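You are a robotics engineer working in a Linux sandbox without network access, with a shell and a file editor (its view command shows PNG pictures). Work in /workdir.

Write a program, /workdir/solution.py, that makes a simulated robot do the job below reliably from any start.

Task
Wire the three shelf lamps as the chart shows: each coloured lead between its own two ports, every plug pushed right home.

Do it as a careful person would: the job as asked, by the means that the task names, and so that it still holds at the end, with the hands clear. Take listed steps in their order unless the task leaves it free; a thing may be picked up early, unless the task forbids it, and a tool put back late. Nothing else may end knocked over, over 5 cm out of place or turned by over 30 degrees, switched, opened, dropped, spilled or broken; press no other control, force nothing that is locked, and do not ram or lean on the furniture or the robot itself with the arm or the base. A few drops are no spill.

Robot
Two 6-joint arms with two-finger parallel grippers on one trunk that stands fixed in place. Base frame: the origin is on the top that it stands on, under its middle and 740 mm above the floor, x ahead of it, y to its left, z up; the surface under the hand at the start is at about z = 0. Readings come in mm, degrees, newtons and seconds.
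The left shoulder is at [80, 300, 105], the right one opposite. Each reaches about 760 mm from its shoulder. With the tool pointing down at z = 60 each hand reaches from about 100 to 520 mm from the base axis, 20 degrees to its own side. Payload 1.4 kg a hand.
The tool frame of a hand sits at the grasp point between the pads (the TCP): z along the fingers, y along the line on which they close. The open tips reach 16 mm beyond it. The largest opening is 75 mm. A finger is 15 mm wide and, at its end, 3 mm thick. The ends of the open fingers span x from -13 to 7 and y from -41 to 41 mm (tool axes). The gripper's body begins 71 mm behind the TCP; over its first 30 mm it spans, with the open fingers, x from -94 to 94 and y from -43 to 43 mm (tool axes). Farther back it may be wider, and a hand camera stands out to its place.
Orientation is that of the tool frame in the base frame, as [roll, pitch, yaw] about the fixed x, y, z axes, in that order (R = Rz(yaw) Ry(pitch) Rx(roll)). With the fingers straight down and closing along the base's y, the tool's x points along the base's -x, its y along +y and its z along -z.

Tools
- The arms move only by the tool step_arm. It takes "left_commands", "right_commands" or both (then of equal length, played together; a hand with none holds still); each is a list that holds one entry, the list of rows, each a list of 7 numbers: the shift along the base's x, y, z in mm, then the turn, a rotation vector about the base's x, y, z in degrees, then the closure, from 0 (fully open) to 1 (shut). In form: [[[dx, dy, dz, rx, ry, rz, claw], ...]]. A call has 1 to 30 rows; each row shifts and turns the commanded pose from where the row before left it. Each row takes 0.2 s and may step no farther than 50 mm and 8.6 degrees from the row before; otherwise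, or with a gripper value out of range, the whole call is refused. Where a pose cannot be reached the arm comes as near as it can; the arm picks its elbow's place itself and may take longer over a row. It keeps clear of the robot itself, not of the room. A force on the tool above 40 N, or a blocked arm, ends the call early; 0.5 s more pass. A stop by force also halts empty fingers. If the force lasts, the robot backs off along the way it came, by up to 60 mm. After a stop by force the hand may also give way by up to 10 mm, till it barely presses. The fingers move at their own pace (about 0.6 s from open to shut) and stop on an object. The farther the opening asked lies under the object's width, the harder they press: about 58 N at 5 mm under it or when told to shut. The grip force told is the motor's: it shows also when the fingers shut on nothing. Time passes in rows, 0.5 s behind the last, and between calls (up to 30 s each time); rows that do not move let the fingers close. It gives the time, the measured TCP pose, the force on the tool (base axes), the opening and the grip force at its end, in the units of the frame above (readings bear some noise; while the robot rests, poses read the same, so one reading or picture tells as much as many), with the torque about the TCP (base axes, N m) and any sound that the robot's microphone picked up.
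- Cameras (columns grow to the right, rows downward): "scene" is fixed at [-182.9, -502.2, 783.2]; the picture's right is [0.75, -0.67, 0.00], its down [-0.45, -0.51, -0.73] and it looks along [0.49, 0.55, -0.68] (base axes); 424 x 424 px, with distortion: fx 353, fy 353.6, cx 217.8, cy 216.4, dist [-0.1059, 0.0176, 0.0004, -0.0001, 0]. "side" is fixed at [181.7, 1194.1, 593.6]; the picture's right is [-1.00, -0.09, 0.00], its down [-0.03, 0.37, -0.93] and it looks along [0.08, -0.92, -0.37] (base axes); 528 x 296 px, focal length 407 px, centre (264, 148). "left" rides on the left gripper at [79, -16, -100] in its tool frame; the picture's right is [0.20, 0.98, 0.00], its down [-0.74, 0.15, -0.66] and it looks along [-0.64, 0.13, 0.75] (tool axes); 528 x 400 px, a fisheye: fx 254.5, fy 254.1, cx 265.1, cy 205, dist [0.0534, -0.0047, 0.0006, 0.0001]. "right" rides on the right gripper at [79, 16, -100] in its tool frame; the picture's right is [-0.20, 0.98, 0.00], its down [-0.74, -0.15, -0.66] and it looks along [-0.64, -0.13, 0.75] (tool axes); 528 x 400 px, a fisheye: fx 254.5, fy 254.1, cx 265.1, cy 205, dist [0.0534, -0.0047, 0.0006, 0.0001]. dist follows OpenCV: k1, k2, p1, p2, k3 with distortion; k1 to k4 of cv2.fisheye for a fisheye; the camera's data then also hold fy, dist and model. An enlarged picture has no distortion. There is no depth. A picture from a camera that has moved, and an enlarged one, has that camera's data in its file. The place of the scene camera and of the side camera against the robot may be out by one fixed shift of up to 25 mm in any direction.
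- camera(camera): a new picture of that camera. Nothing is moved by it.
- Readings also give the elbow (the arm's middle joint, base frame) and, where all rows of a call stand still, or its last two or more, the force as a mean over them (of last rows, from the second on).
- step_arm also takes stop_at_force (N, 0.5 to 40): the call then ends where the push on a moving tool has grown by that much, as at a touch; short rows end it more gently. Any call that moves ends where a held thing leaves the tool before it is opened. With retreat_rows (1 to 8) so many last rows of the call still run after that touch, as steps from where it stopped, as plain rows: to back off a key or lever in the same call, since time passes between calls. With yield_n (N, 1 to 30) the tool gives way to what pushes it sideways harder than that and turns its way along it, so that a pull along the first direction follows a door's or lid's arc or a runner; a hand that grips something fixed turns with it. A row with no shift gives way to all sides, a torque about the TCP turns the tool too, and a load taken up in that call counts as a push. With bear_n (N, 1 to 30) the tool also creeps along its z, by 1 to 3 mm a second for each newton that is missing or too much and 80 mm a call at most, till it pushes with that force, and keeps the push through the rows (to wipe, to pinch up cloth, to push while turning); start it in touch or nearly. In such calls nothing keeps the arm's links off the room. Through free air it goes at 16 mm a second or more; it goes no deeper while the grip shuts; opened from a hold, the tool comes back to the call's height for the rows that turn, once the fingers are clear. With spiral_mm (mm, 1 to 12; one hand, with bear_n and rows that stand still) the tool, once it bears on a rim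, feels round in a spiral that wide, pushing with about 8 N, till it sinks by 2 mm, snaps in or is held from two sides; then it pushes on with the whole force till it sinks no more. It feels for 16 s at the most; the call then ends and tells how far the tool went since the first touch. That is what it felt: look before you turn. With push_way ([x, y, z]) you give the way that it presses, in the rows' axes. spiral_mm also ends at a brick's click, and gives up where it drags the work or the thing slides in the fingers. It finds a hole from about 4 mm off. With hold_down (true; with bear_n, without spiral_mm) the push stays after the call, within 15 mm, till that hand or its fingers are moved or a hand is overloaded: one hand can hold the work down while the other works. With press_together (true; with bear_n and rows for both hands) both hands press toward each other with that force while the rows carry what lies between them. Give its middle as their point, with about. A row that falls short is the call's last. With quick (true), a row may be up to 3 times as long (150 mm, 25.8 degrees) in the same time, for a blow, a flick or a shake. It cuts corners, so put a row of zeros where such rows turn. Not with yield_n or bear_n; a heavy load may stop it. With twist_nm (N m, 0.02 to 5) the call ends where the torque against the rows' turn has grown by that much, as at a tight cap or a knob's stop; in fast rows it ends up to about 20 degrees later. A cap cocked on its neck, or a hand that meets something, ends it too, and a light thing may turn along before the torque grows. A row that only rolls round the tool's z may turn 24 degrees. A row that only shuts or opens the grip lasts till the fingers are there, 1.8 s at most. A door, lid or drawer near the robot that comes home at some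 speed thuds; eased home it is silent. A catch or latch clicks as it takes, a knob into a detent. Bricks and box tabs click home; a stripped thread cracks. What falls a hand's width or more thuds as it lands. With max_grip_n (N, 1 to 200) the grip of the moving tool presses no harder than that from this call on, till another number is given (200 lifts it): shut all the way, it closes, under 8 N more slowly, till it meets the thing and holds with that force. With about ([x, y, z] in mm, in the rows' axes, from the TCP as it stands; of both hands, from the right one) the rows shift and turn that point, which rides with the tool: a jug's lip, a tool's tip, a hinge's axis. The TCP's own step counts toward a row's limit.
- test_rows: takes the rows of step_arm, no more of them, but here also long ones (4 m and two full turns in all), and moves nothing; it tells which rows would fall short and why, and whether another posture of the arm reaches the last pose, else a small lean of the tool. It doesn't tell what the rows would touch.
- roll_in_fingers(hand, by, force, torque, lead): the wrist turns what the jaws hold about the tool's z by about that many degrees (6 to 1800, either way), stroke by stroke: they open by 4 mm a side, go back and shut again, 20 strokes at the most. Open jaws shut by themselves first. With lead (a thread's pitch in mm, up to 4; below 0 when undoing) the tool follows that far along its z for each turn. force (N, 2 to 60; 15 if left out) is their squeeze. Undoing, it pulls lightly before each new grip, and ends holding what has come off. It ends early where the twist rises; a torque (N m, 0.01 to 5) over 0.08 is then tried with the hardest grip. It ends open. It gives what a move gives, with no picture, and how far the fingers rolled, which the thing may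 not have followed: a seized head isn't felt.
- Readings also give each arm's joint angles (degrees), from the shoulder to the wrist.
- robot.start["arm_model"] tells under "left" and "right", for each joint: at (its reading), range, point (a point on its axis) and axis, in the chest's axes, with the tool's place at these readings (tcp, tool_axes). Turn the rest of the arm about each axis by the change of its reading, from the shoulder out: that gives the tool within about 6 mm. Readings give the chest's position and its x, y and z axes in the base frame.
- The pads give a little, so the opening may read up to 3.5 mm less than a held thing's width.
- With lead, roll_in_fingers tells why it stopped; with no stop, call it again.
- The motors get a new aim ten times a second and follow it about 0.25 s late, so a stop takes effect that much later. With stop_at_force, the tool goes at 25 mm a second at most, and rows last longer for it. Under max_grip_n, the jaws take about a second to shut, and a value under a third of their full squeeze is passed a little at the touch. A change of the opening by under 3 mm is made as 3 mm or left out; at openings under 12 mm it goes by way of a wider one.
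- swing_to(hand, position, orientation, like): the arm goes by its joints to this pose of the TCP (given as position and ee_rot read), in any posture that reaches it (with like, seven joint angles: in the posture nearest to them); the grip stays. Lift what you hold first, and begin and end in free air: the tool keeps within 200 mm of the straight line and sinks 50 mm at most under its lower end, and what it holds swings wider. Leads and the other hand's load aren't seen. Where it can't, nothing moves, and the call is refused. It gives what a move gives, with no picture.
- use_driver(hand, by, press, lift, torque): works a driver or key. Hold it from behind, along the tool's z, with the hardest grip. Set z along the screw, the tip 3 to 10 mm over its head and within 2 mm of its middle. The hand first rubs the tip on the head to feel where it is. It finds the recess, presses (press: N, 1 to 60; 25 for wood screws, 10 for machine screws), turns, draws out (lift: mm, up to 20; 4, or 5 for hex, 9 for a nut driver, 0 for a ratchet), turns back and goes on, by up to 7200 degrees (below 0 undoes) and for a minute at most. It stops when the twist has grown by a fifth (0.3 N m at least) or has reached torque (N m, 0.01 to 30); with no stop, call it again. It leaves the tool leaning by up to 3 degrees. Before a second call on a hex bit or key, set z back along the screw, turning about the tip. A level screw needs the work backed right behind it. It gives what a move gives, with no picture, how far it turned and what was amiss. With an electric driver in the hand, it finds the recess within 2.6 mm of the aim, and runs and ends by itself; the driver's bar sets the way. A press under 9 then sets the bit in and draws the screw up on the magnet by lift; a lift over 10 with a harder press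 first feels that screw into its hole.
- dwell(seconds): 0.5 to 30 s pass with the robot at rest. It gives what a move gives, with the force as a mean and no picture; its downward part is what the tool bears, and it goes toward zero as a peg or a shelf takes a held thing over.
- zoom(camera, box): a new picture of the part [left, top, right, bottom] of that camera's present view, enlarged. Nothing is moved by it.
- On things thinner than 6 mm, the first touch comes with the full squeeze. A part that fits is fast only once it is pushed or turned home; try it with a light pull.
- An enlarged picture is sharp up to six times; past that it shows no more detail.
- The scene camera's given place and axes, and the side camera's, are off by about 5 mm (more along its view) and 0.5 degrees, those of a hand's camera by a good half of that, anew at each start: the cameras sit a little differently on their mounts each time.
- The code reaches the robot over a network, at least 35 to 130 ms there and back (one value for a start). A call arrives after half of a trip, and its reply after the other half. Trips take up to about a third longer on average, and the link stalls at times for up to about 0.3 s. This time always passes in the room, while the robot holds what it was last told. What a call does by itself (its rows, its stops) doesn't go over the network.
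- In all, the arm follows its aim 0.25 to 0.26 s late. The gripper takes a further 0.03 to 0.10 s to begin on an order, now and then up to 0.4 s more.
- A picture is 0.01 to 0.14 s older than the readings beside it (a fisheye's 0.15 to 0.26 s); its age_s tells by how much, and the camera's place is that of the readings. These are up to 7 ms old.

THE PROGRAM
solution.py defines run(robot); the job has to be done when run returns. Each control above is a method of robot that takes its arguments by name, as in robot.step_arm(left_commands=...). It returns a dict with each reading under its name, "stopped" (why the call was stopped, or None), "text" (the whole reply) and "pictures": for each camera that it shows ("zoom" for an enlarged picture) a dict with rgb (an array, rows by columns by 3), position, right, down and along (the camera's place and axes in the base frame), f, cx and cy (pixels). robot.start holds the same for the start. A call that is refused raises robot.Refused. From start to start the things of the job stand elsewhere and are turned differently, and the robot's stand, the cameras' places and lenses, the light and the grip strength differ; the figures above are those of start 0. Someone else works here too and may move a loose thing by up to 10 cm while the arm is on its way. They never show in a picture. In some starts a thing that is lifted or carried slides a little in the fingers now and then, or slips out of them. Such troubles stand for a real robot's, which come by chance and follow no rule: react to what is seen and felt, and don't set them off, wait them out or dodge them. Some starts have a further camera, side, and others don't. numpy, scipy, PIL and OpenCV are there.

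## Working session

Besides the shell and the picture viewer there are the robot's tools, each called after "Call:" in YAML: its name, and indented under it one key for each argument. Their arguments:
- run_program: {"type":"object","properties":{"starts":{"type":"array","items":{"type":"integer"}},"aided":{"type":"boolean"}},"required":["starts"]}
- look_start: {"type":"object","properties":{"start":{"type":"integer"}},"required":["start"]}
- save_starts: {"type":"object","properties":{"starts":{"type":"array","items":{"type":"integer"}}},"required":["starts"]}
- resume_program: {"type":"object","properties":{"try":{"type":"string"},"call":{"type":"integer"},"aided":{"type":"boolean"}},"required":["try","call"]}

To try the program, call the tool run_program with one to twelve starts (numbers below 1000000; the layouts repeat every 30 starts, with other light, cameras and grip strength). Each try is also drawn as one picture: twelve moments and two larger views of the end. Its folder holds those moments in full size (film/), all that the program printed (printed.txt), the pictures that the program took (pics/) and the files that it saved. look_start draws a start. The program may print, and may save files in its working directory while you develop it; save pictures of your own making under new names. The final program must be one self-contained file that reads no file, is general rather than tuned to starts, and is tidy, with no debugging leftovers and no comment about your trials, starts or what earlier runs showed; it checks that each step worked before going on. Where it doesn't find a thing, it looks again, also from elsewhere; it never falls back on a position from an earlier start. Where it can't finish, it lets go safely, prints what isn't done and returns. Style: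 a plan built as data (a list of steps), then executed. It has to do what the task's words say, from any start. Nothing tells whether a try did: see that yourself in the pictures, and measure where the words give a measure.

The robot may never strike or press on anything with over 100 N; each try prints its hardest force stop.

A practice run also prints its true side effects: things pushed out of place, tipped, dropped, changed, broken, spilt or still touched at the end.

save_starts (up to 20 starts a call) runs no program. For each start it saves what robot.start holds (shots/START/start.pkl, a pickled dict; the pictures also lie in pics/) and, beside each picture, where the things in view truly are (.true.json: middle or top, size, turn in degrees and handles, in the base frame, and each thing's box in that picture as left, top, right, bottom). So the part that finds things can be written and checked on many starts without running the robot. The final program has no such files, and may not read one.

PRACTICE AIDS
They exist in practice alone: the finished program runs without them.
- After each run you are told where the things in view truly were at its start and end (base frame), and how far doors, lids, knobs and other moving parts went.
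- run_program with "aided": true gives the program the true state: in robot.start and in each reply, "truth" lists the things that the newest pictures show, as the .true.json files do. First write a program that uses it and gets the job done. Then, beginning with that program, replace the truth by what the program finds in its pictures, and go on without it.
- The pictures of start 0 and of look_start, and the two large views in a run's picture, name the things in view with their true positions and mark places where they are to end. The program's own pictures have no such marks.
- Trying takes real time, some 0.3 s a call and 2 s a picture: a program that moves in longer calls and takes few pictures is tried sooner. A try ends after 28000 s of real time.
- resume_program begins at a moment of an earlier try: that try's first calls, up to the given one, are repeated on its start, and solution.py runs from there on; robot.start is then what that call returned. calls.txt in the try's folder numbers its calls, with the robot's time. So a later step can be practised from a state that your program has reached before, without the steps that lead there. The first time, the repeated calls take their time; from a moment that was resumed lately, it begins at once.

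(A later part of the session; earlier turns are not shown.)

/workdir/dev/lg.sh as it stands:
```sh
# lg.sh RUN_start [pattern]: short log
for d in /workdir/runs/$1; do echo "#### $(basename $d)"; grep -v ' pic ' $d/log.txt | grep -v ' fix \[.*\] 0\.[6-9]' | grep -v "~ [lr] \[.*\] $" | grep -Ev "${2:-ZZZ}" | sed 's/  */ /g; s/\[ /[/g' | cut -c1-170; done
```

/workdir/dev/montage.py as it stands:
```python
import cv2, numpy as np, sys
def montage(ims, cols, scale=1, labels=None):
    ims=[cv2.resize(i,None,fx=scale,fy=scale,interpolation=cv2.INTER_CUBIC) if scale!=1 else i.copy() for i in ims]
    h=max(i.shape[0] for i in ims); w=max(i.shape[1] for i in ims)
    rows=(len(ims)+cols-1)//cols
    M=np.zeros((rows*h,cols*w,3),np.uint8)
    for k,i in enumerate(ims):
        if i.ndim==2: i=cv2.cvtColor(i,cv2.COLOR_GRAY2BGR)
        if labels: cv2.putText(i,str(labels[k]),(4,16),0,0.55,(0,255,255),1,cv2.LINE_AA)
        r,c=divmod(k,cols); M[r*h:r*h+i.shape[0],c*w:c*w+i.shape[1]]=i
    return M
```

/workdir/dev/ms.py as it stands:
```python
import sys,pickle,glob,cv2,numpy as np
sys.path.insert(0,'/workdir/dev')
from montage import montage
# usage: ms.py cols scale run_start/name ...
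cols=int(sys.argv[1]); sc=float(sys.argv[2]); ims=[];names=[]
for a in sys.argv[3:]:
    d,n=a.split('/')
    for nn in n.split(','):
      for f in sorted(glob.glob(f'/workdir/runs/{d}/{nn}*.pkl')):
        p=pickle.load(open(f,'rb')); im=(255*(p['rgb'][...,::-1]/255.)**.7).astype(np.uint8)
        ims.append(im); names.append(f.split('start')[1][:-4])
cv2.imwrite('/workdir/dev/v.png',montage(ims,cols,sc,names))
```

```bash
cd /workdir; sh dev/lg.sh '025_start1' 'line \[|down \[|touch|errors|mount|chart|board|between|hover|pinch|test' | sed -n '1,8p;60,200p'
```

```text
#### 025_start1
 7 c3 == look over the left side
 16 c9 seen ora[-84.3 27.1]-15/0.99 ora[-106.3 -60.3]-15/0.99 red[-64.1 118.4]16/0.98 blu[-150. 242.7]32/0.98 bla[-76.9 -17.4]-5/0.92 bla[-83.1 -106.5]-4/0.89 blu[-196.7 
 21 c11 seen red[-86.3 204.8]13/0.99 blu[-195.5 317.8]31/0.98 red[-63.9 118.2]13/0.97 blu[-149. 240.1]30/0.96
 30 c15 == look over the right side
 40 c21 seen ora[-83.5 26.9]-14/1.00 red[-63.7 117.9]16/1.00 red[-85.7 204.7]15/0.99 ora[-103.6 -60.5]-13/0.98 yel[-45. -278.9]0/0.95 bla[-82.4 -107.3]-4/0.93 bla[-74.8 -
 44 c23 seen ora[-105.4 -59.4]-12/0.96 yel[-45.1 -280.2]-0/0.91 bla[-82.8 -110.7]-10/0.86 bla[-77.2 -22.2]-12/0.81
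 50 c26 plan power out dimmer in green lamp splitter 3 brass lamp splitter 2 splitter in dimmer out splitter 1 white lamp
 302 c173 ~ r [-15.5 94.4 47.7] F [-26.0, -4.9, -1.1] ['heard: snap']
 304 c174 pressed [0.4 100.6 34.1] True 0 24
 307 c176 == put a black plug into splitter 2
 310 c178 seen yel[-45.2 -279.3]3/0.95 bla[-52.6 -67.8]-10/0.70
 310 c179 top [-78.4 -120.1] -4 0.0 197 685
 313 c181 seen bla[-52.9 -69.1]-18/0.85 yel[-45. -280.]0/0.84 yel[-40.5 -369.3]2/0.72
 313 c182 top [-52.6 -67.8] -15 0.91 122 172
 313 c182 grasp ('right', (35, False, True))
 334 c192 shut 11.2
 335 c194 hold [0. -0. 0. -0. 0. 0.] 0.4
 340 c198 hold [-0.4 -0.4 0.6 0. -0.5 -0.1] 0.57
 355 c203 ~ r [-18.8 -80.3 45.2] F [1.3, 0.9, -3.1] ['heard: snap', 'stopped in row 6 (right hand): the arm was blocked; the commanded pose is now the measured one']
 355 c203 pressed [3.8 -80.8 33.7] True 0 24
 358 c205 == put a blue plug into splitter in
 364 c208 seen blu[-195.5 318.3]28/0.95 blu[-149.4 240.5]31/0.80
 364 c209 top [-149.4 240.6] 31 0.89 270 302
 364 c209 grasp ('left', (35, False, True))
 383 c219 shut 11.5
 383 c219 draw out 27.0
 386 c222 hold [-0.2 0.3 -0.2 0. 1.6 0.3] 0.89
 392 c226 hold [-0.4 0. 0.5 -0. -1. 0.3] 0.99
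 414 c234 ~ l [-15.5 4.5 46.1] F [-29.4, 7.7, -2.9] ['heard: snap']
 416 c235 pressed [0.7 -0.9 33.7] True 0 24
 419 c237 == put a blue plug into dimmer out
 423 c239 seen blu[-207.1 312.7]89/0.98
 423 c240 top [-207.5 312.6] 90 0.93 289 440
 423 c240 grasp None
 425 c242 seen blu[-205. 313.5]89/0.96
 425 c242 drag [-203.3 250.5] 87 [-30. -52. 0.]
 452 c252 shut 1.9
 462 c257 seen blu[-226.8 276.6]93/0.98
 462 c258 top [-205.7 312.9] 89 0.0 409 625
 465 c260 seen blu[-226.7 276.8]93/0.98
 465 c261 top [-226.8 277. ] 93 0.98 0 181
 465 c262 grasp ('left', (20, True, False))
 487 c272 shut 11.5
 489 c274 hold [-0.6 -0.3 -0.1 -0. -1.8 0. ] 0.84
 489 c274 lay [-165. 198.] 30
 504 c280 seen blu[-171. 209.2]69/0.97
 504 c281 top [-170.4 209.4] 67 0.97 0 24
 504 c281 grasp ('right', (41, False, True))
 534 c294 shut 11.5
 536 c296 hold [-1.1 -0.4 0.2 -0. 0.4 -0.3] 0.94
 542 c300 hold [-0.6 0. 0.2 -0. -0.5 0. ] 0.99
 559 c306 ~ r [-11.6 191.1 45.7] F [-29.7, -10.5, -2.8] ['heard: snap']
 560 c307 pressed [0.3 199.5 34.2] True 0 24
 563 c309 == put a yellow plug into splitter 1
 568 c311 seen yel[-41.9 -368.9]3/0.98 yel[-44.7 -278.9]3/0.98
 568 c312 top [-45.2 -278.4] 3 1.0 22 22
 568 c312 grasp ('right', (35, False, True))
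 584 c321 shut 11.2
 586 c323 hold [0.1 -0.3 0. -0. 0.6 -0.1] 0.99
 593 c328 hold [0.6 -0. 0.1 -0. -1. 0. ] 0.99
 610 c334 ~ r [-15.5 -43.7 48.7] F [-26.6, -5.8, -2.4] ['heard: snap']
 612 c335 pressed [3.3 -40.9 33.7] True 0 24
 615 c337 == put a yellow plug into white lamp
 619 c339 seen yel[-38.9 -379.6]-63/0.99
 619 c340 top [-38.7 -379.4] -62 1.0 48 337
 619 c342 grasp None
 623 c344 seen yel[-39.2 -379.3]-63/0.98
 626 c346 seen
 630 c348 seen yel[-39. -378.9]-63/0.99
 630 c348 !! the yellow lead has no free stretch
 630 c348 plan white lamp
 630 c348 == put a yellow plug into white lamp
 633 c350 seen yel[-38.9 -379.1]-63/0.99
 633 c351 top [-38.5 -379. ] -62 1.0 54 337
 633 c353 grasp None
 637 c355 seen yel[-39.1 -379.4]-63/0.98
 640 c357 seen
 644 c359 seen yel[-38.9 -379.1]-63/0.99
 644 c359 !! the yellow lead has no free stretch
 644 c359 plan white lamp
 644 c359 == put a yellow plug into white lamp
 647 c361 seen yel[-38.4 -379.3]-62/0.97
 647 c362 top [-38.4 -379.1] -62 1.0 55 354
 647 c364 grasp None
 651 c366 seen yel[-39.2 -379.5]-63/0.98
 655 c368 seen
 659 c370 seen yel[-38.9 -378.9]-63/0.99
 659 c370 !! the yellow lead has no free stretch
 659 c370 plan white lamp
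 659 c370 == put a yellow plug into white lamp
 662 c372 seen yel[-38.8 -379.3]-63/0.98
 662 c373 top [-38.3 -379.2] -62 1.0 53 347
 662 c375 grasp None
 666 c377 seen yel[-39. -379.3]-63/0.98
 670 c379 seen
 673 c381 seen yel[-38.6 -379.1]-63/0.99
 673 c381 !! the yellow lead has no free stretch
 673 c381 plan white lamp
 673 c381 == put a yellow plug into white lamp
 676 c383 seen yel[-38.9 -379.3]-63/0.98
 676 c384 top [-38.5 -379. ] -62 1.0 53 362
 676 c386 grasp None
 680 c388 seen yel[-39.2 -379.3]-63/0.99
 684 c390 seen
 688 c392 seen yel[-38.9 -379.1]-63/0.99
 688 c392 !! the yellow lead has no free stretch
 688 c392 plan white lamp
 688 c392 == put a yellow plug into white lamp
 690 c394 seen yel[-38.9 -379.2]-63/0.99
 690 c395 top [-38.7 -379.1] -63 1.0 54 334
 690 c397 grasp None
 695 c399 seen yel[-38.9 -380.1]-63/0.97
 698 c401 seen
 702 c403 seen yel[-38.9 -379.1]-63/0.98
 702 c403 !! the yellow lead has no free stretch
 702 c403 plan white lamp
 702 c403 == put a yellow plug into white lamp
 705 c405 seen yel[-39. -379.]-63/0.99
 705 c406 top [-38.5 -379. ] -62 1.0 54 344
 705 c408 grasp None
 709 c410 seen yel[-39.2 -379.3]-63/0.98
 713 c412 seen
 716 c414 seen yel[-38.8 -379.1]-63/0.98
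 716 c414 !! the yellow lead has no free stretch
 716 c414 plan white lamp
 716 c414 == put a yellow plug into white lamp
 719 c416 seen yel[-39. -379.]-63/0.99
 719 c417 top [-38.6 -379. ] -62 1.0 54 348
 719 c419 grasp None
 724 c421 seen yel[-39. -379.4]-63/0.98
 727 c423 seen
 731 c425 seen yel[-38.9 -379. ]-63/0.98
 731 c425 !! the yellow lead has no free stretch
 731 c425 plan green lamp splitter 3 splitter 2 splitter 1 splitter in brass lamp dimmer out dimmer in power out
 731 c425 == check green lamp
 736 c428 check green lamp -0.11 [0.92, 0.97] [-2.1 73.3 142.4] [427.0]
 736 c428 == check splitter 3
 746 c432 check splitter 3 -0.83 [0.92, 1.0] [0.6 -79.7 149.3] [427.0]
 746 c432 == check splitter 2
 746 c433 check splitter 2 -0.59 [0.9, 1.0] [0.5 -119.7 149.3] [427.0]
 746 c433 == check splitter 1
 746 c434 check splitter 1 -0.7 [0.94, 0.97] [0.7 -159.7 149.3] [427.0]
 746 c434 == check splitter in
 750 c437 check splitter in -0.87 [0.94, 1.0] [-1. -98.3 120.7] [427.0]
 750 c437 == check brass lamp
 750 c438 check brass lamp -0.14 [0.89, 0.95] [-0.9 -198.3 120.7] [427.0]
 750 c438 == check dimmer out
 761 c442 check dimmer out -0.36 [0.94, 1.0] [0.3 92.6 112.7] [427.0]
```

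View /workdir/runs/025_start1/film.png

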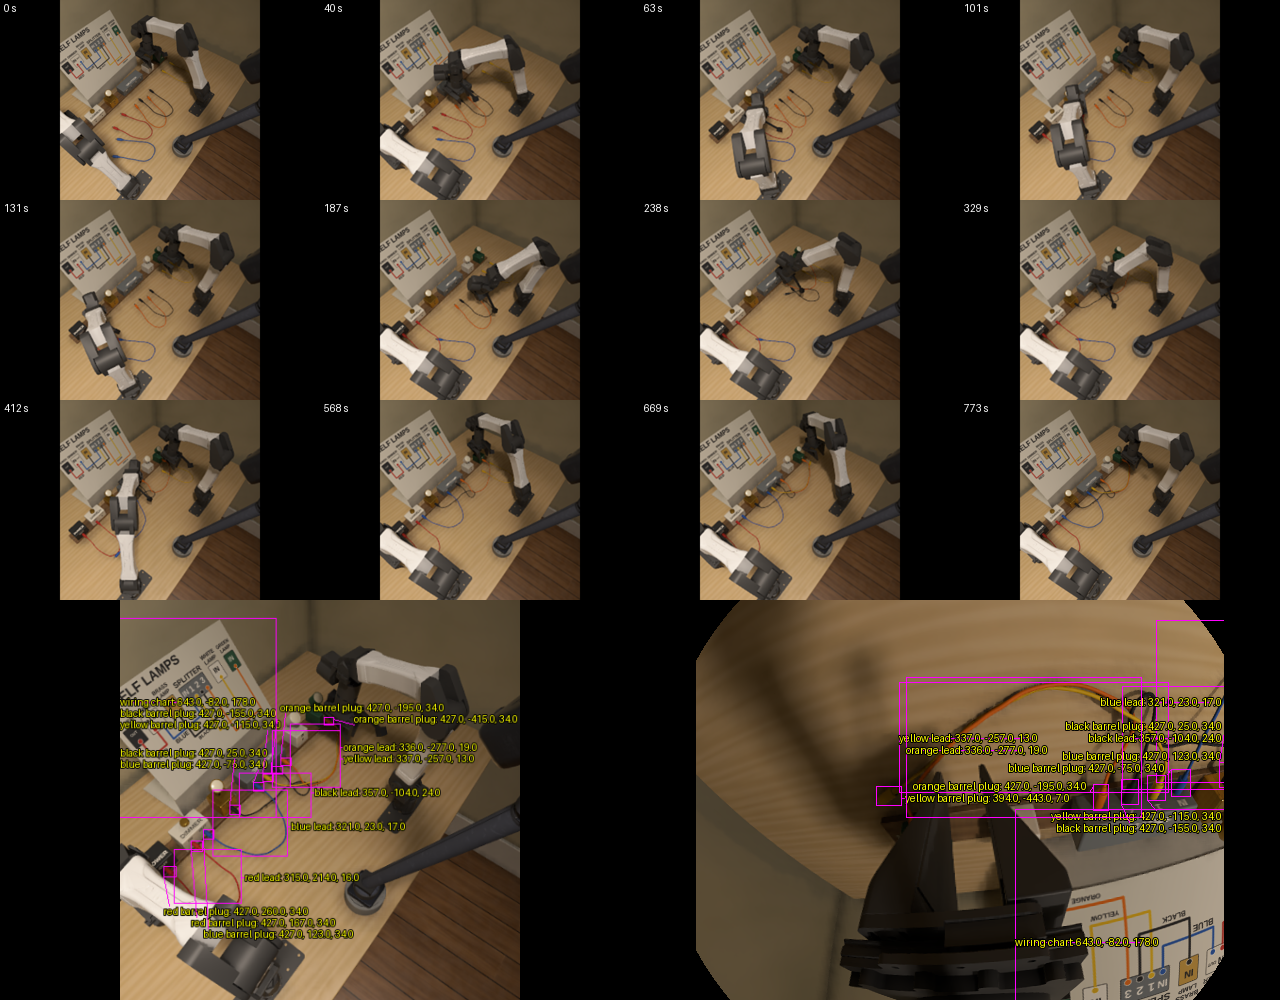

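```bash
cd /workdir; grep -n 'pic\|grasp\|pinch\|test' runs/025_start1/log.txt | awk '$2>600 && $2<635' | cut -c1-200; sh dev/lg.sh '025_start25' 'line \[|down \[|touch|errors|mount|chart|board|between|hover|check' | sed -n '1,8p;60,220p'
```

```text
369:  619 c339     pic 104w
371:  619 c340     pic 105t
373:  619 c340   pinch Pinch(along=16, gap=28.0, tips=2.5) 0.0
374:  619 c341     test 1 every row is in reach
375:  619 c342     test 1 every row is in reach
376:  619 c342   grasp None
378:  623 c344     pic 106w
381:  626 c346     pic 107w
384:  630 c348     pic 108w
390:  633 c350     pic 109w
392:  633 c351     pic 110t
394:  633 c351   pinch Pinch(along=16, gap=28.0, tips=2.5) 0.0
395:  633 c352     test 1 every row is in reach
396:  633 c353     test 1 every row is in reach
397:  633 c353   grasp None
#### 025_start25
 8 c3 == look over the left side
 17 c9 seen red[-98. -15.2]-4/1.00 ora[-75.6 -59.4]-3/0.97 red[-92.6 74.7]-4/0.96 blu[-147. 147.6]-28/0.95 ora[-69.9 28.6]-6/0.93 blu[-106.5 229.2]-24/0.92 bla[-47.8 -144
 22 c11 seen blu[-107.9 227.1]-26/0.99 blu[-148.5 146.2]-28/0.99 ora[-69.3 29.7]-5/0.98 red[-93.1 74.1]-5/0.98
 31 c15 == look over the right side
 40 c21 seen ora[-75.8 -61.5]-3/1.00 ora[-70.1 29.4]-2/0.97 yel[-112.3 -260.4]15/0.97 red[-98.7 -16. ]-3/0.97 red[-92.6 74.5]-3/0.97 yel[-88.8 -346.1]18/0.93 bla[-50.1 -1
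 45 c23 seen yel[-89.6 -345.2]16/0.98 yel[-114.9 -258.7]18/0.98 bla[-48.6 -236.8]0/0.88 bla[-49. -150.]-6/0.83
 45 c24 test 14 every row is in reach
 278 c148 == put a blue plug into splitter in
 281 c150 seen blu[-145.7 149.2]-30/0.98 blu[-107.1 228.7]-23/0.81
 281 c151 top [-145.7 148.7] -30 1.0 0 0
 281 c151 pinch Pinch(along=16, gap=28.0, tips=2.5) 0.0
 281 c152 test 1 every row is in reach
 281 c152 grasp ('left', (35, False, True))
 281 c153 test 12 every row is in reach
 301 c163 shut 11.2
 303 c165 hold [0.1 0.3 -0.3 0. 0.7 0.2] 0.99
 303 c166 test 12 every row is in reach
 308 c170 hold [0.1 -0. 0.2 0. -0.8 -0.2] 0.99
 327 c177 ~ l [-14.9 3.5 49.5] F [-24.9, 2.3, -1.4] ['heard: snap']
 329 c178 pressed [0.9 -0. 34.1] True 0 24
 332 c180 == put a blue plug into dimmer out
 335 c182 seen
 335 c183 top [-109.2 228.8] -22 0.24 488 604
 338 c185 seen
 341 c187 seen blu[-103.9 246.9]55/0.80
 343 c189 seen
 343 c190 top [-103.6 245.1] 53 0.87 317 325
 343 c190 pinch Pinch(along=22, gap=20, tips=5.3) 38.6
 343 c190 grasp None
 346 c192 seen
 346 c192 drag [-126.6 211.7] 54 [-69.3 -40. 0. ]
 369 c201 shut 5.3
 378 c206 fix [-0.2 0.7 0.9 -0.4 0.2 -0.1] 0.45 0
 378 c206 seen blu[-168.8 206.6]66/0.99
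 381 c208 seen blu[-167.5 206.7]64/0.97
 381 c209 top [-167.5 206.9] 65 1.0 0 40
 381 c209 pinch Pinch(along=16, gap=28.0, tips=2.5) 0.0
 381 c209 grasp ('left', (35, False, True))
 398 c218 shut 11.2
 400 c220 hold [-0.9 0.4 0.7 0. 0.9 0.3] 0.98
 406 c224 hold [-0.9 -0.1 0.3 -0. -0.7 0.3] 0.99
 418 c228 ~ l [-18.8 198.8 44.9] F [0.8, -1.1, -3.0] ['heard: snap', 'stopped in row 6 (left hand): the arm was blocked; the commanded pose is now the measured one']
 418 c228 pressed [1.4 199. 34.4] True 0 24
 421 c230 == put a black plug into brass lamp
 426 c233 seen bla[-47. -235.3]0/0.89 bla[-46.8 -145.9]-1/0.80
 426 c234 top [-46.9 -235.1] 0 0.87 0 0
 426 c234 pinch Pinch(along=16, gap=28.0, tips=2.5) 0.0
 426 c234 grasp ('right', (41, False, True))
 446 c244 shut 11.2
 448 c246 hold [0.3 -0.3 -0.9 -0. 1.5 -0.5] 0.84
 455 c251 hold [1.5 -0.2 -0.1 0. -0.2 -0.5] 0.98
 479 c260 pressed [-6.1 100.4 38. ] False 0 24
 484 c261 ~ r [-32. 100.1 49.3] F [-4.2, -7.2, -1.7] ['stopped in row 20 (right hand): the arm was blocked; the commanded pose is now the measured one']
 484 c261 pressed [-5.1 100.3 37.5] False 5 25
 486 c264 hold [0.8 0. 0.2 -0. -2.1 0.6] 0.98
 503 c270 ~ r [-29.8 102.5 55.6] F [-6.3, -9.0, -4.3] ['stopped in row 6 (right hand): the arm was blocked; the commanded pose is now the measured one']
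 503 c270 pressed [-2.2 102.3 43.6] False 0 24
 509 c271 ~ r [-29.2 102.3 55.6] F [-2.6, -6.7, -3.0] ['stopped in row 20 (right hand): the arm was blocked; the commanded pose is now the measured one']
 509 c271 pressed [-1.8 102.2 43.2] False 5 25
 512 c272 ~ r [-27.8 103.6 55.6] F [-7.5, -10.8, -3.4] ['stopped in row 8 (right hand): the arm was blocked; the commanded pose is now the measured one']
 512 c272 pressed [-0.3 103.6 43.4] False 0 32
 514 c275 hold [0.6 -0.2 0.1 0. -0.8 -0.4] 0.94
 537 c284 pressed [-2.6 101.3 37.5] False 0 24
 542 c285 ~ r [-28.4 102. 54.4] F [-7.4, -12.9, -3.6] ['stopped in row 20 (right hand): the arm was blocked; the commanded pose is now the measured one']
 542 c285 pressed [-0.6 101.7 41.3] False 5 25
 545 c286 ~ r [-27.7 102.5 55.7] F [-8.6, -11.3, -3.3] ['stopped in row 8 (right hand): the arm was blocked; the commanded pose is now the measured one']
 545 c286 pressed [0.2 102.3 43. ] False 0 32
 547 c289 hold [-0.1 0.1 -0.1 -0. -0.1 0.6] 0.9
 571 c298 pressed [-2.3 101.8 42.5] False 0 24
 574 c299 ~ r [-30.3 95.8 42.2] F [1.1, 4.6, 0.5] ['stopped in row 10 (right hand): the force on the tool passed its limit at 40 N (the readings are from after the stop);
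 574 c299 pressed [-2.2 94.4 30.1] False 5 25
 576 c300 ~ r [-18.3 99.4 48.2] F [-7.1, -11.3, -4.7] ['heard: snap', 'stopped in row 8 (right hand): the arm was blocked; the commanded pose is now the measured one']
 576 c300 pressed [10. 99.1 36.6] True 0 32
 579 c302 == put a black plug into splitter 2
 582 c304 seen yel[-113.4 -258.8]16/0.95 yel[-89.2 -345. ]18/0.94 bla[-14.1 -87.1]-19/0.90
 582 c305 top [-46.8 -145.9] -1 0.0 0 351
 587 c307 seen bla[-13.7 -86.8]-18/0.93
 587 c308 top [-13.4 -86.4] -19 0.91 62 381
 587 c308 pinch Pinch(along=22, gap=20, tips=2.5) 21.5
 587 c308 grasp None
 590 c310 seen bla[-13.6 -87.3]-20/0.93 yel[-112.9 -259.3]15/0.89 yel[-88.3 -345.8]19/0.80
 590 c310 drag [-67.3 -59.5] 72 [-80. 0. 0.]
 618 c320 shut 0.0
 618 c320 !! the fingers missed the black cable
 620 c322 plan splitter 2 splitter 1 white lamp
 620 c322 == put a black plug into splitter 2
 625 c324 seen bla[-11.5 -78.5]-10/0.94
 625 c325 top [-11.2 -78.4] -12 0.93 161 735
 625 c325 pinch Pinch(along=22, gap=20, tips=2.5) 22.0
 625 c325 grasp None
 628 c327 seen yel[-113.2 -258.9]16/0.90 bla[-11.3 -79.1]-13/0.90 yel[-89.2 -345.8]17/0.76
 628 c327 drag [-67.5 -56.9] 74 [-80. 0. 0.]
 649 c335 shut 0.0
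 649 c335 !! the fingers missed the black cable
 652 c337 plan splitter 2 splitter 1 white lamp
 652 c337 == put a black plug into splitter 2
 656 c339 seen bla[-10.4 -70.9]-2/0.93
 656 c340 top [-9.6 -71.3] -5 0.95 100 438
 656 c340 pinch Pinch(along=22, gap=20, tips=2.5) 35.5
 656 c340 grasp None
 660 c342 seen bla[-9.9 -72.2]-6/0.91 yel[-113.3 -259.2]16/0.89 yel[-87.8 -346.8]20/0.79
 660 c342 drag [-65.5 -54.8] 75 [-80. 0. 0.]
 681 c350 shut 0.0
 681 c350 !! the fingers missed the black cable
 684 c352 plan splitter 2 splitter 1 white lamp
 684 c352 == put a black plug into splitter 2
 689 c354 seen bla[-10.2 -67.5]-2/0.93
 689 c355 top [-9.8 -67.2] -4 0.93 138 573
 689 c355 pinch Pinch(along=22, gap=20, tips=2.5) 51.5
 689 c355 grasp None
 692 c357 seen yel[-113.1 -258.6]15/0.85 bla[-10. -68.]-4/0.84
 692 c357 drag [-66.5 -77.8] 76 [-80. 0. 0.]
 713 c365 shut 0.0
 713 c365 !! the fingers missed the black cable
 716 c367 plan splitter 1 white lamp splitter 2
 716 c367 == put a yellow plug into splitter 1
 721 c369 seen yel[-88.8 -344.9]16/0.97 yel[-113.3 -257.9]17/0.84 bla[-25.2 -39.6]17/0.78 bla[-85.6 -72.7]-141/0.72
 721 c370 top [-113.5 -257.6] 16 0.88 216 315
 721 c370 pinch Pinch(along=7, gap=20, tips=2.5) 4.5
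 721 c370 grasp ('right', (20, False, False))
 741 c380 shut 11.5
 742 c382 hold [0.8 -0.2 -0.7 -0. -2.7 0.7] 0.7
 742 c382 lay [-100. -220.] 0
 753 c388 seen yel[-86.6 -349. ]-1/0.97 yel[-100.3 -222.5]2/0.96 bla[-24.9 -33.9]24/0.82 bla[-98.5 -85.1]-140/0.74
 753 c389 top [-100.5 -222. ] 2 0.98 0 50
 753 c389 pinch Pinch(along=16, gap=28.0, tips=2.5) 0.0
 753 c389 grasp ('right', (35, False, True))
 773 c399 shut 11.2
 774 c401 hold [-1.7 -0.8 -0.3 0. -1.3 -0.8] 0.74
 781 c406 hold [1.2 0.3 -0.5 -0. -0.1 0.9] 0.98
 800 c413 pressed [-5.4 -40. 37. ] False 0 24
 805 c414 ~ r [-19.5 -39.4 47.6] F [-0.1, -1.5, -1.4] ['heard: snap', 'stopped in row 20 (right hand): the arm was blocked; the commanded pose is now the measured one']
 805 c414 pressed [4.8 -40.5 33.9] True 5 25
 808 c416 == put a yellow plug into white lamp
 812 c418 seen yel[-78.6 -370.1]-59/0.98
 812 c419 top [-78.7 -370.1] -59 0.99 0 170
 812 c419 pinch Pinch(along=16, gap=28.0, tips=2.5) 0.0
 812 c419 grasp ('right', (35, False, True))
 826 c427 shut 11.5
 828 c429 hold [0.3 -0.4 -0. -0. -0.2 0. ] 0.99
 835 c434 hold [0.2 -0.1 -0. -0. 0.1 -0.3] 1.0
 847 c438 ~ r [-19.6 -226.9 46.6] F [1.6, 1.2, -2.8] ['heard: snap', 'stopped in row 6 (right hand): the arm was blocked; the commanded pose is now the measured one']
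 847 c438 pressed [4.4 -227.7 33.6] True 0 24
 850 c440 == put a black plug into splitter 2
 852 c442 seen bla[-22.2 -25.2]22/0.88
 852 c443 top [-21.2 -24.3] 21 0.89 533 1867
 852 c443 pinch Pinch(along=7, gap=20, tips=5.3) 103.8
 852 c443 grasp None
 856 c445 seen bla[-51.3 -40.7]-150/0.72
 860 c447 seen bla[-23. -25.7]22/0.83
 869 c450 seen bla[-21.7 -24.8]21/0.92
 869 c450 !! the black lead has no free stretch
 869 c450 plan splitter 2
 869 c450 == put a black plug into splitter 2
 872 c452 seen bla[-21.6 -24.7]21/0.93
 872 c453 top [-21.8 -24.6] 21 0.96 555 2303
 872 c453 pinch Pinch(along=22, gap=20, tips=5.3) 158.5
 872 c453 grasp None
 876 c455 seen bla[-7. -31.5]0/0.77
 878 c457 seen bla[-21.4 -23.7]22/0.72
 882 c459 seen bla[-21.9 -24.8]21/0.91
 882 c459 !! the black lead has no free stretch
 882 c459 plan splitter 2
 882 c459 == put a black plug into splitter 2
 886 c461 seen bla[-21.7 -24.9]21/0.92
 886 c462 top [-22. -24.6] 21 0.96 561 2327
 886 c462 pinch Pinch(along=22, gap=20, tips=5.3) 158.5
 886 c462 grasp None
```

```bash
cd /workdir; grep ' pic ' runs/025_start25/log.txt | awk '$1>420 && $1<660' | awk '{print $1,$4}' | tr '\n' ';'; cd dev; python ms.py 3 0.9 025_start1/104w,105t,106w,107w,108w
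```

```text
426 072w;426 073t;431 074w;431 075v;444 076g;448 077h;455 078w;455 079h;486 080w;486 081h;514 082w;514 083h;547 084w;547 085h;582 086w;582 087t;587 088w;587 089t;590 090w;603 091w;625 092w;625 093t;628 094w;635 095w;656 096w;656 097t;
```

View /workdir/dev/v.png

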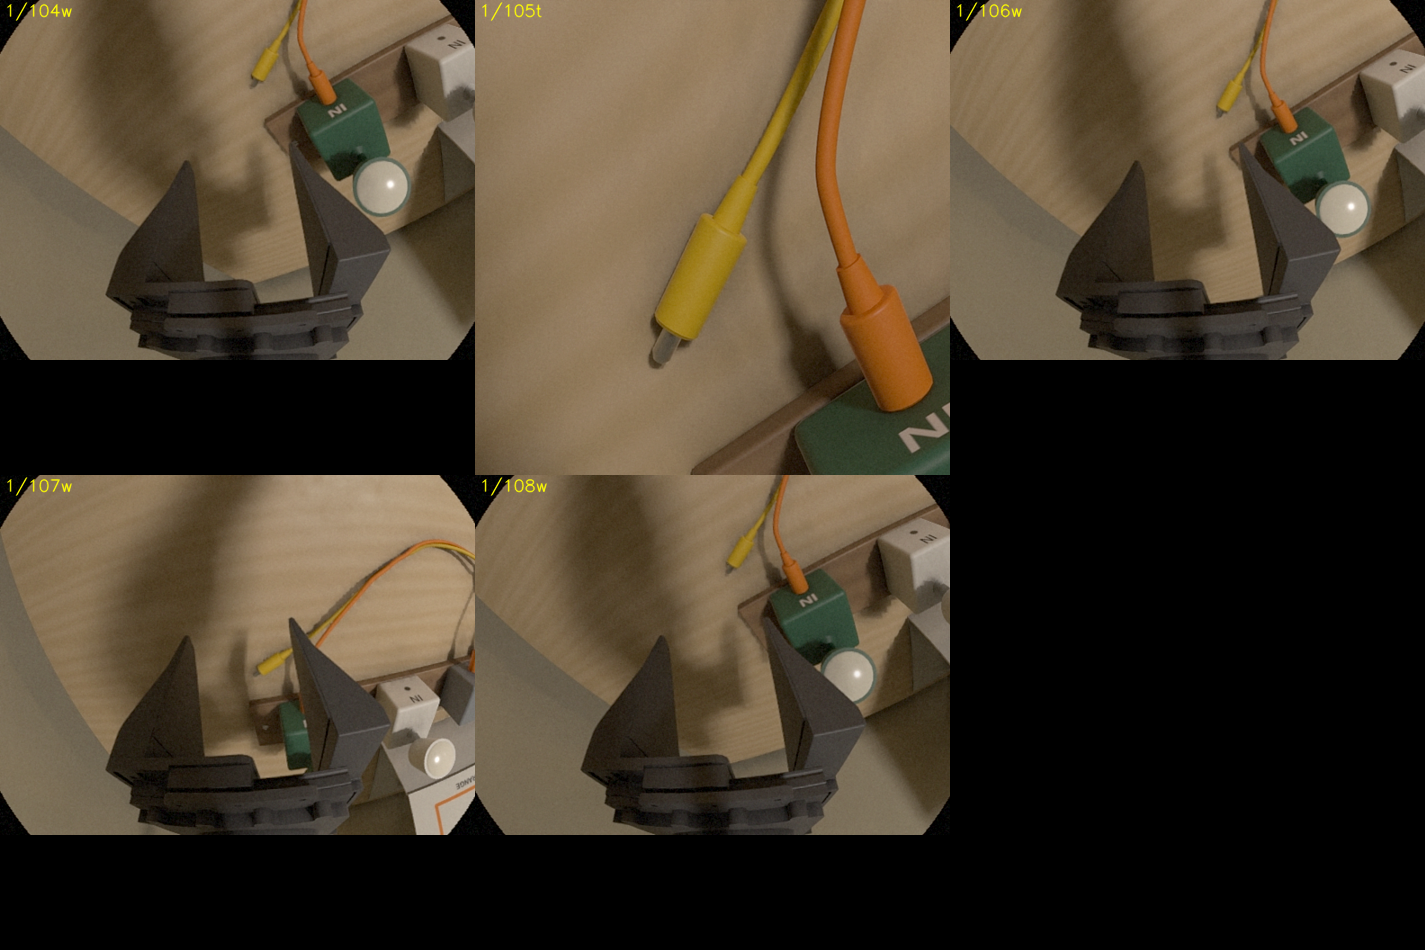

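```bash
cd /workdir/dev; python ms.py 4 0.75 025_start25/072w,078w,079h,080w,081h,086w,088w,089t,090w,091w,094w,095w
```

```text
(no output)
```

View /workdir/dev/v.png

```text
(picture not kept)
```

```bash
cd /workdir; awk '$1>=421 && $1<=582' runs/025_start25/log.txt | grep -v ' pic ' | sed 's/  */ /g' | cut -c1-150
```

```text
 421 c230 == put a black plug into brass lamp
 426 c233 fix [ 0.1 1.7 -0.3 0. -0.2 0.4] 0.71 2
 426 c233 seen bla[ -47. -235.3]0/0.89 bla[ -46.8 -145.9]-1/0.80
 426 c234 top [ -46.9 -235.1] 0 0.87 0 0
 426 c234 pinch Pinch(along=16, gap=28.0, tips=2.5) 0.0
 426 c234 grasp ('right', (41, False, True))
 431 c236 fix [-1.6 -0.8 0.7 -0.5 0.7 0.1] 0.8 2
 431 c237 hover [-2.9 -0.5 -0. -0. 0. 0.2] 0.89
 444 c242 down [ 0.2 -2.2 -1.4]
 444 c243 between [ 1.6 0.7 -0.2 0. -1.2 0.3] 0.67
 446 c244 shut 11.2
 448 c246 hold [ 0.3 -0.3 -0.9 -0. 1.5 -0.5] 0.84
 455 c250 fix [-1.5 -4. 0.4 -0.7 0.5 -0.2] 0.69 2
 455 c251 hold [ 1.5 -0.2 -0.1 0. -0.2 -0.5] 0.98
 459 c252 line [ 1.1 -4.9 5. ]
 462 c253 line [-1.1 -0.8 1.5]
 464 c254 line [-2.4 -1. -2.7]
 467 c255 line [-2.2 0.6 1.6]
 470 c256 line [-5.4 -5.6 -7.4]
 472 c257 line [-3.2 3.3 -0. ]
 476 c258 touch [-4.2 0.3 3.9]
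 477 c259 ~ r [-26.5 99.5 49.7] F [-26.3, -2.9, 0.9] 
 479 c260 pressed [ -6.1 100.4 38. ] False 0 24
 484 c261 ~ r [-32. 100.1 49.3] F [-4.2, -7.2, -1.7] ['stopped in row 20 (right hand): the arm was blocked; the commanded pose is now the measured one
 484 c261 pressed [ -5.1 100.3 37.5] False 5 25
 486 c263 fix [-0.6 -0.4 2.6 -0.1 -0.4 -0.1] 0.73 1
 486 c264 hold [ 0.8 0. 0.2 -0. -2.1 0.6] 0.98
 490 c265 line [ 3.1 -4.2 1.4]
 492 c266 line [-1.9 -1.5 0.7]
 495 c267 line [-2.9 -1.4 -2.3]
 498 c268 line [-3.5 0.5 -1. ]
 501 c269 ~ r [-28.5 103.2 55.1] F [-13.6, -7.4, -0.8] 
 501 c269 touch [-0.9 2.8 9.1]
 503 c270 ~ r [-29.8 102.5 55.6] F [-6.3, -9.0, -4.3] ['stopped in row 6 (right hand): the arm was blocked; the commanded pose is now the measured one
 503 c270 pressed [ -2.2 102.3 43.6] False 0 24
 509 c271 ~ r [-29.2 102.3 55.6] F [-2.6, -6.7, -3.0] ['stopped in row 20 (right hand): the arm was blocked; the commanded pose is now the measured on
 509 c271 pressed [ -1.8 102.2 43.2] False 5 25
 512 c272 ~ r [-27.8 103.6 55.6] F [-7.5, -10.8, -3.4] ['stopped in row 8 (right hand): the arm was blocked; the commanded pose is now the measured on
 512 c272 pressed [ -0.3 103.6 43.4] False 0 32
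 514 c274 fix [ 0.1 0.3 -0.1 -0. -0. 0.1] 0.73 2
 514 c275 hold [ 0.6 -0.2 0.1 0. -0.8 -0.4] 0.94
 517 c276 line [ 0.6 -7.1 -7.5]
 520 c277 line [-0.7 -2.3 -4.6]
 522 c278 line [-1.7 -0.8 -3.7]
 525 c279 line [-1.2 2.2 6.6]
 528 c280 line [-3.3 -1.9 -0.1]
 530 c281 line [-2.9 0.5 2.9]
 534 c282 ~ r [-27.9 102.2 51.2] F [-16.2, -11.1, -2.0] 
 534 c282 touch [0.1 1.6 4.9]
 536 c283 ~ r [-23.1 100.8 51.6] F [-24.7, -0.1, 3.0] 
 537 c284 pressed [ -2.6 101.3 37.5] False 0 24
 542 c285 ~ r [-28.4 102. 54.4] F [-7.4, -12.9, -3.6] ['stopped in row 20 (right hand): the arm was blocked; the commanded pose is now the measured on
 542 c285 pressed [ -0.6 101.7 41.3] False 5 25
 545 c286 ~ r [-27.7 102.5 55.7] F [-8.6, -11.3, -3.3] ['stopped in row 8 (right hand): the arm was blocked; the commanded pose is now the measured on
 545 c286 pressed [ 0.2 102.3 43. ] False 0 32
 547 c288 fix [-0.4 -1.9 -0. -0.6 0. 0.1] 0.79 2
 547 c289 hold [-0.1 0.1 -0.1 -0. -0.1 0.6] 0.9
 551 c290 line [ 1.6 -3.9 1.6]
 553 c291 line [-3.3 -4.4 -5.1]
 556 c292 line [-1. 1. 1.7]
 559 c293 line [-0.9 -2.3 -2.7]
 561 c294 line [-1.9 0.8 1.2]
 564 c295 line [-3.6 -1. -3. ]
 567 c296 ~ r [-27.8 102.3 55.3] F [-14.2, -10.0, -2.3] 
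 567 c296 touch [0.2 1.7 8.9]
 569 c297 ~ r [-23. 101.7 55.5] F [-25.8, -2.4, 2.4] 
 571 c298 pressed [ -2.3 101.8 42.5] False 0 24
 574 c299 ~ r [-30.3 95.8 42.2] F [1.1, 4.6, 0.5] ['stopped in row 10 (right hand): the force on the tool passed its limit at 40 N (the readings are f
 574 c299 pressed [-2.2 94.4 30.1] False 5 25
 576 c300 ~ r [-18.3 99.4 48.2] F [-7.1, -11.3, -4.7] ['heard: snap', 'stopped in row 8 (right hand): the arm was blocked; the commanded pose is now t
 576 c300 pressed [10. 99.1 36.6] True 0 32
 579 c302 == put a black plug into splitter 2
 582 c304 fix [ 0.7 1.2 0.2 -0.1 -0.4 0.4] 0.87 2
 582 c304 seen yel[-113.4 -258.8]16/0.95 yel[ -89.2 -345. ]18/0.94 bla[-14.1 -87.1]-19/0.90
 582 c305 top [ -46.8 -145.9] -1 0.0 0 351
```

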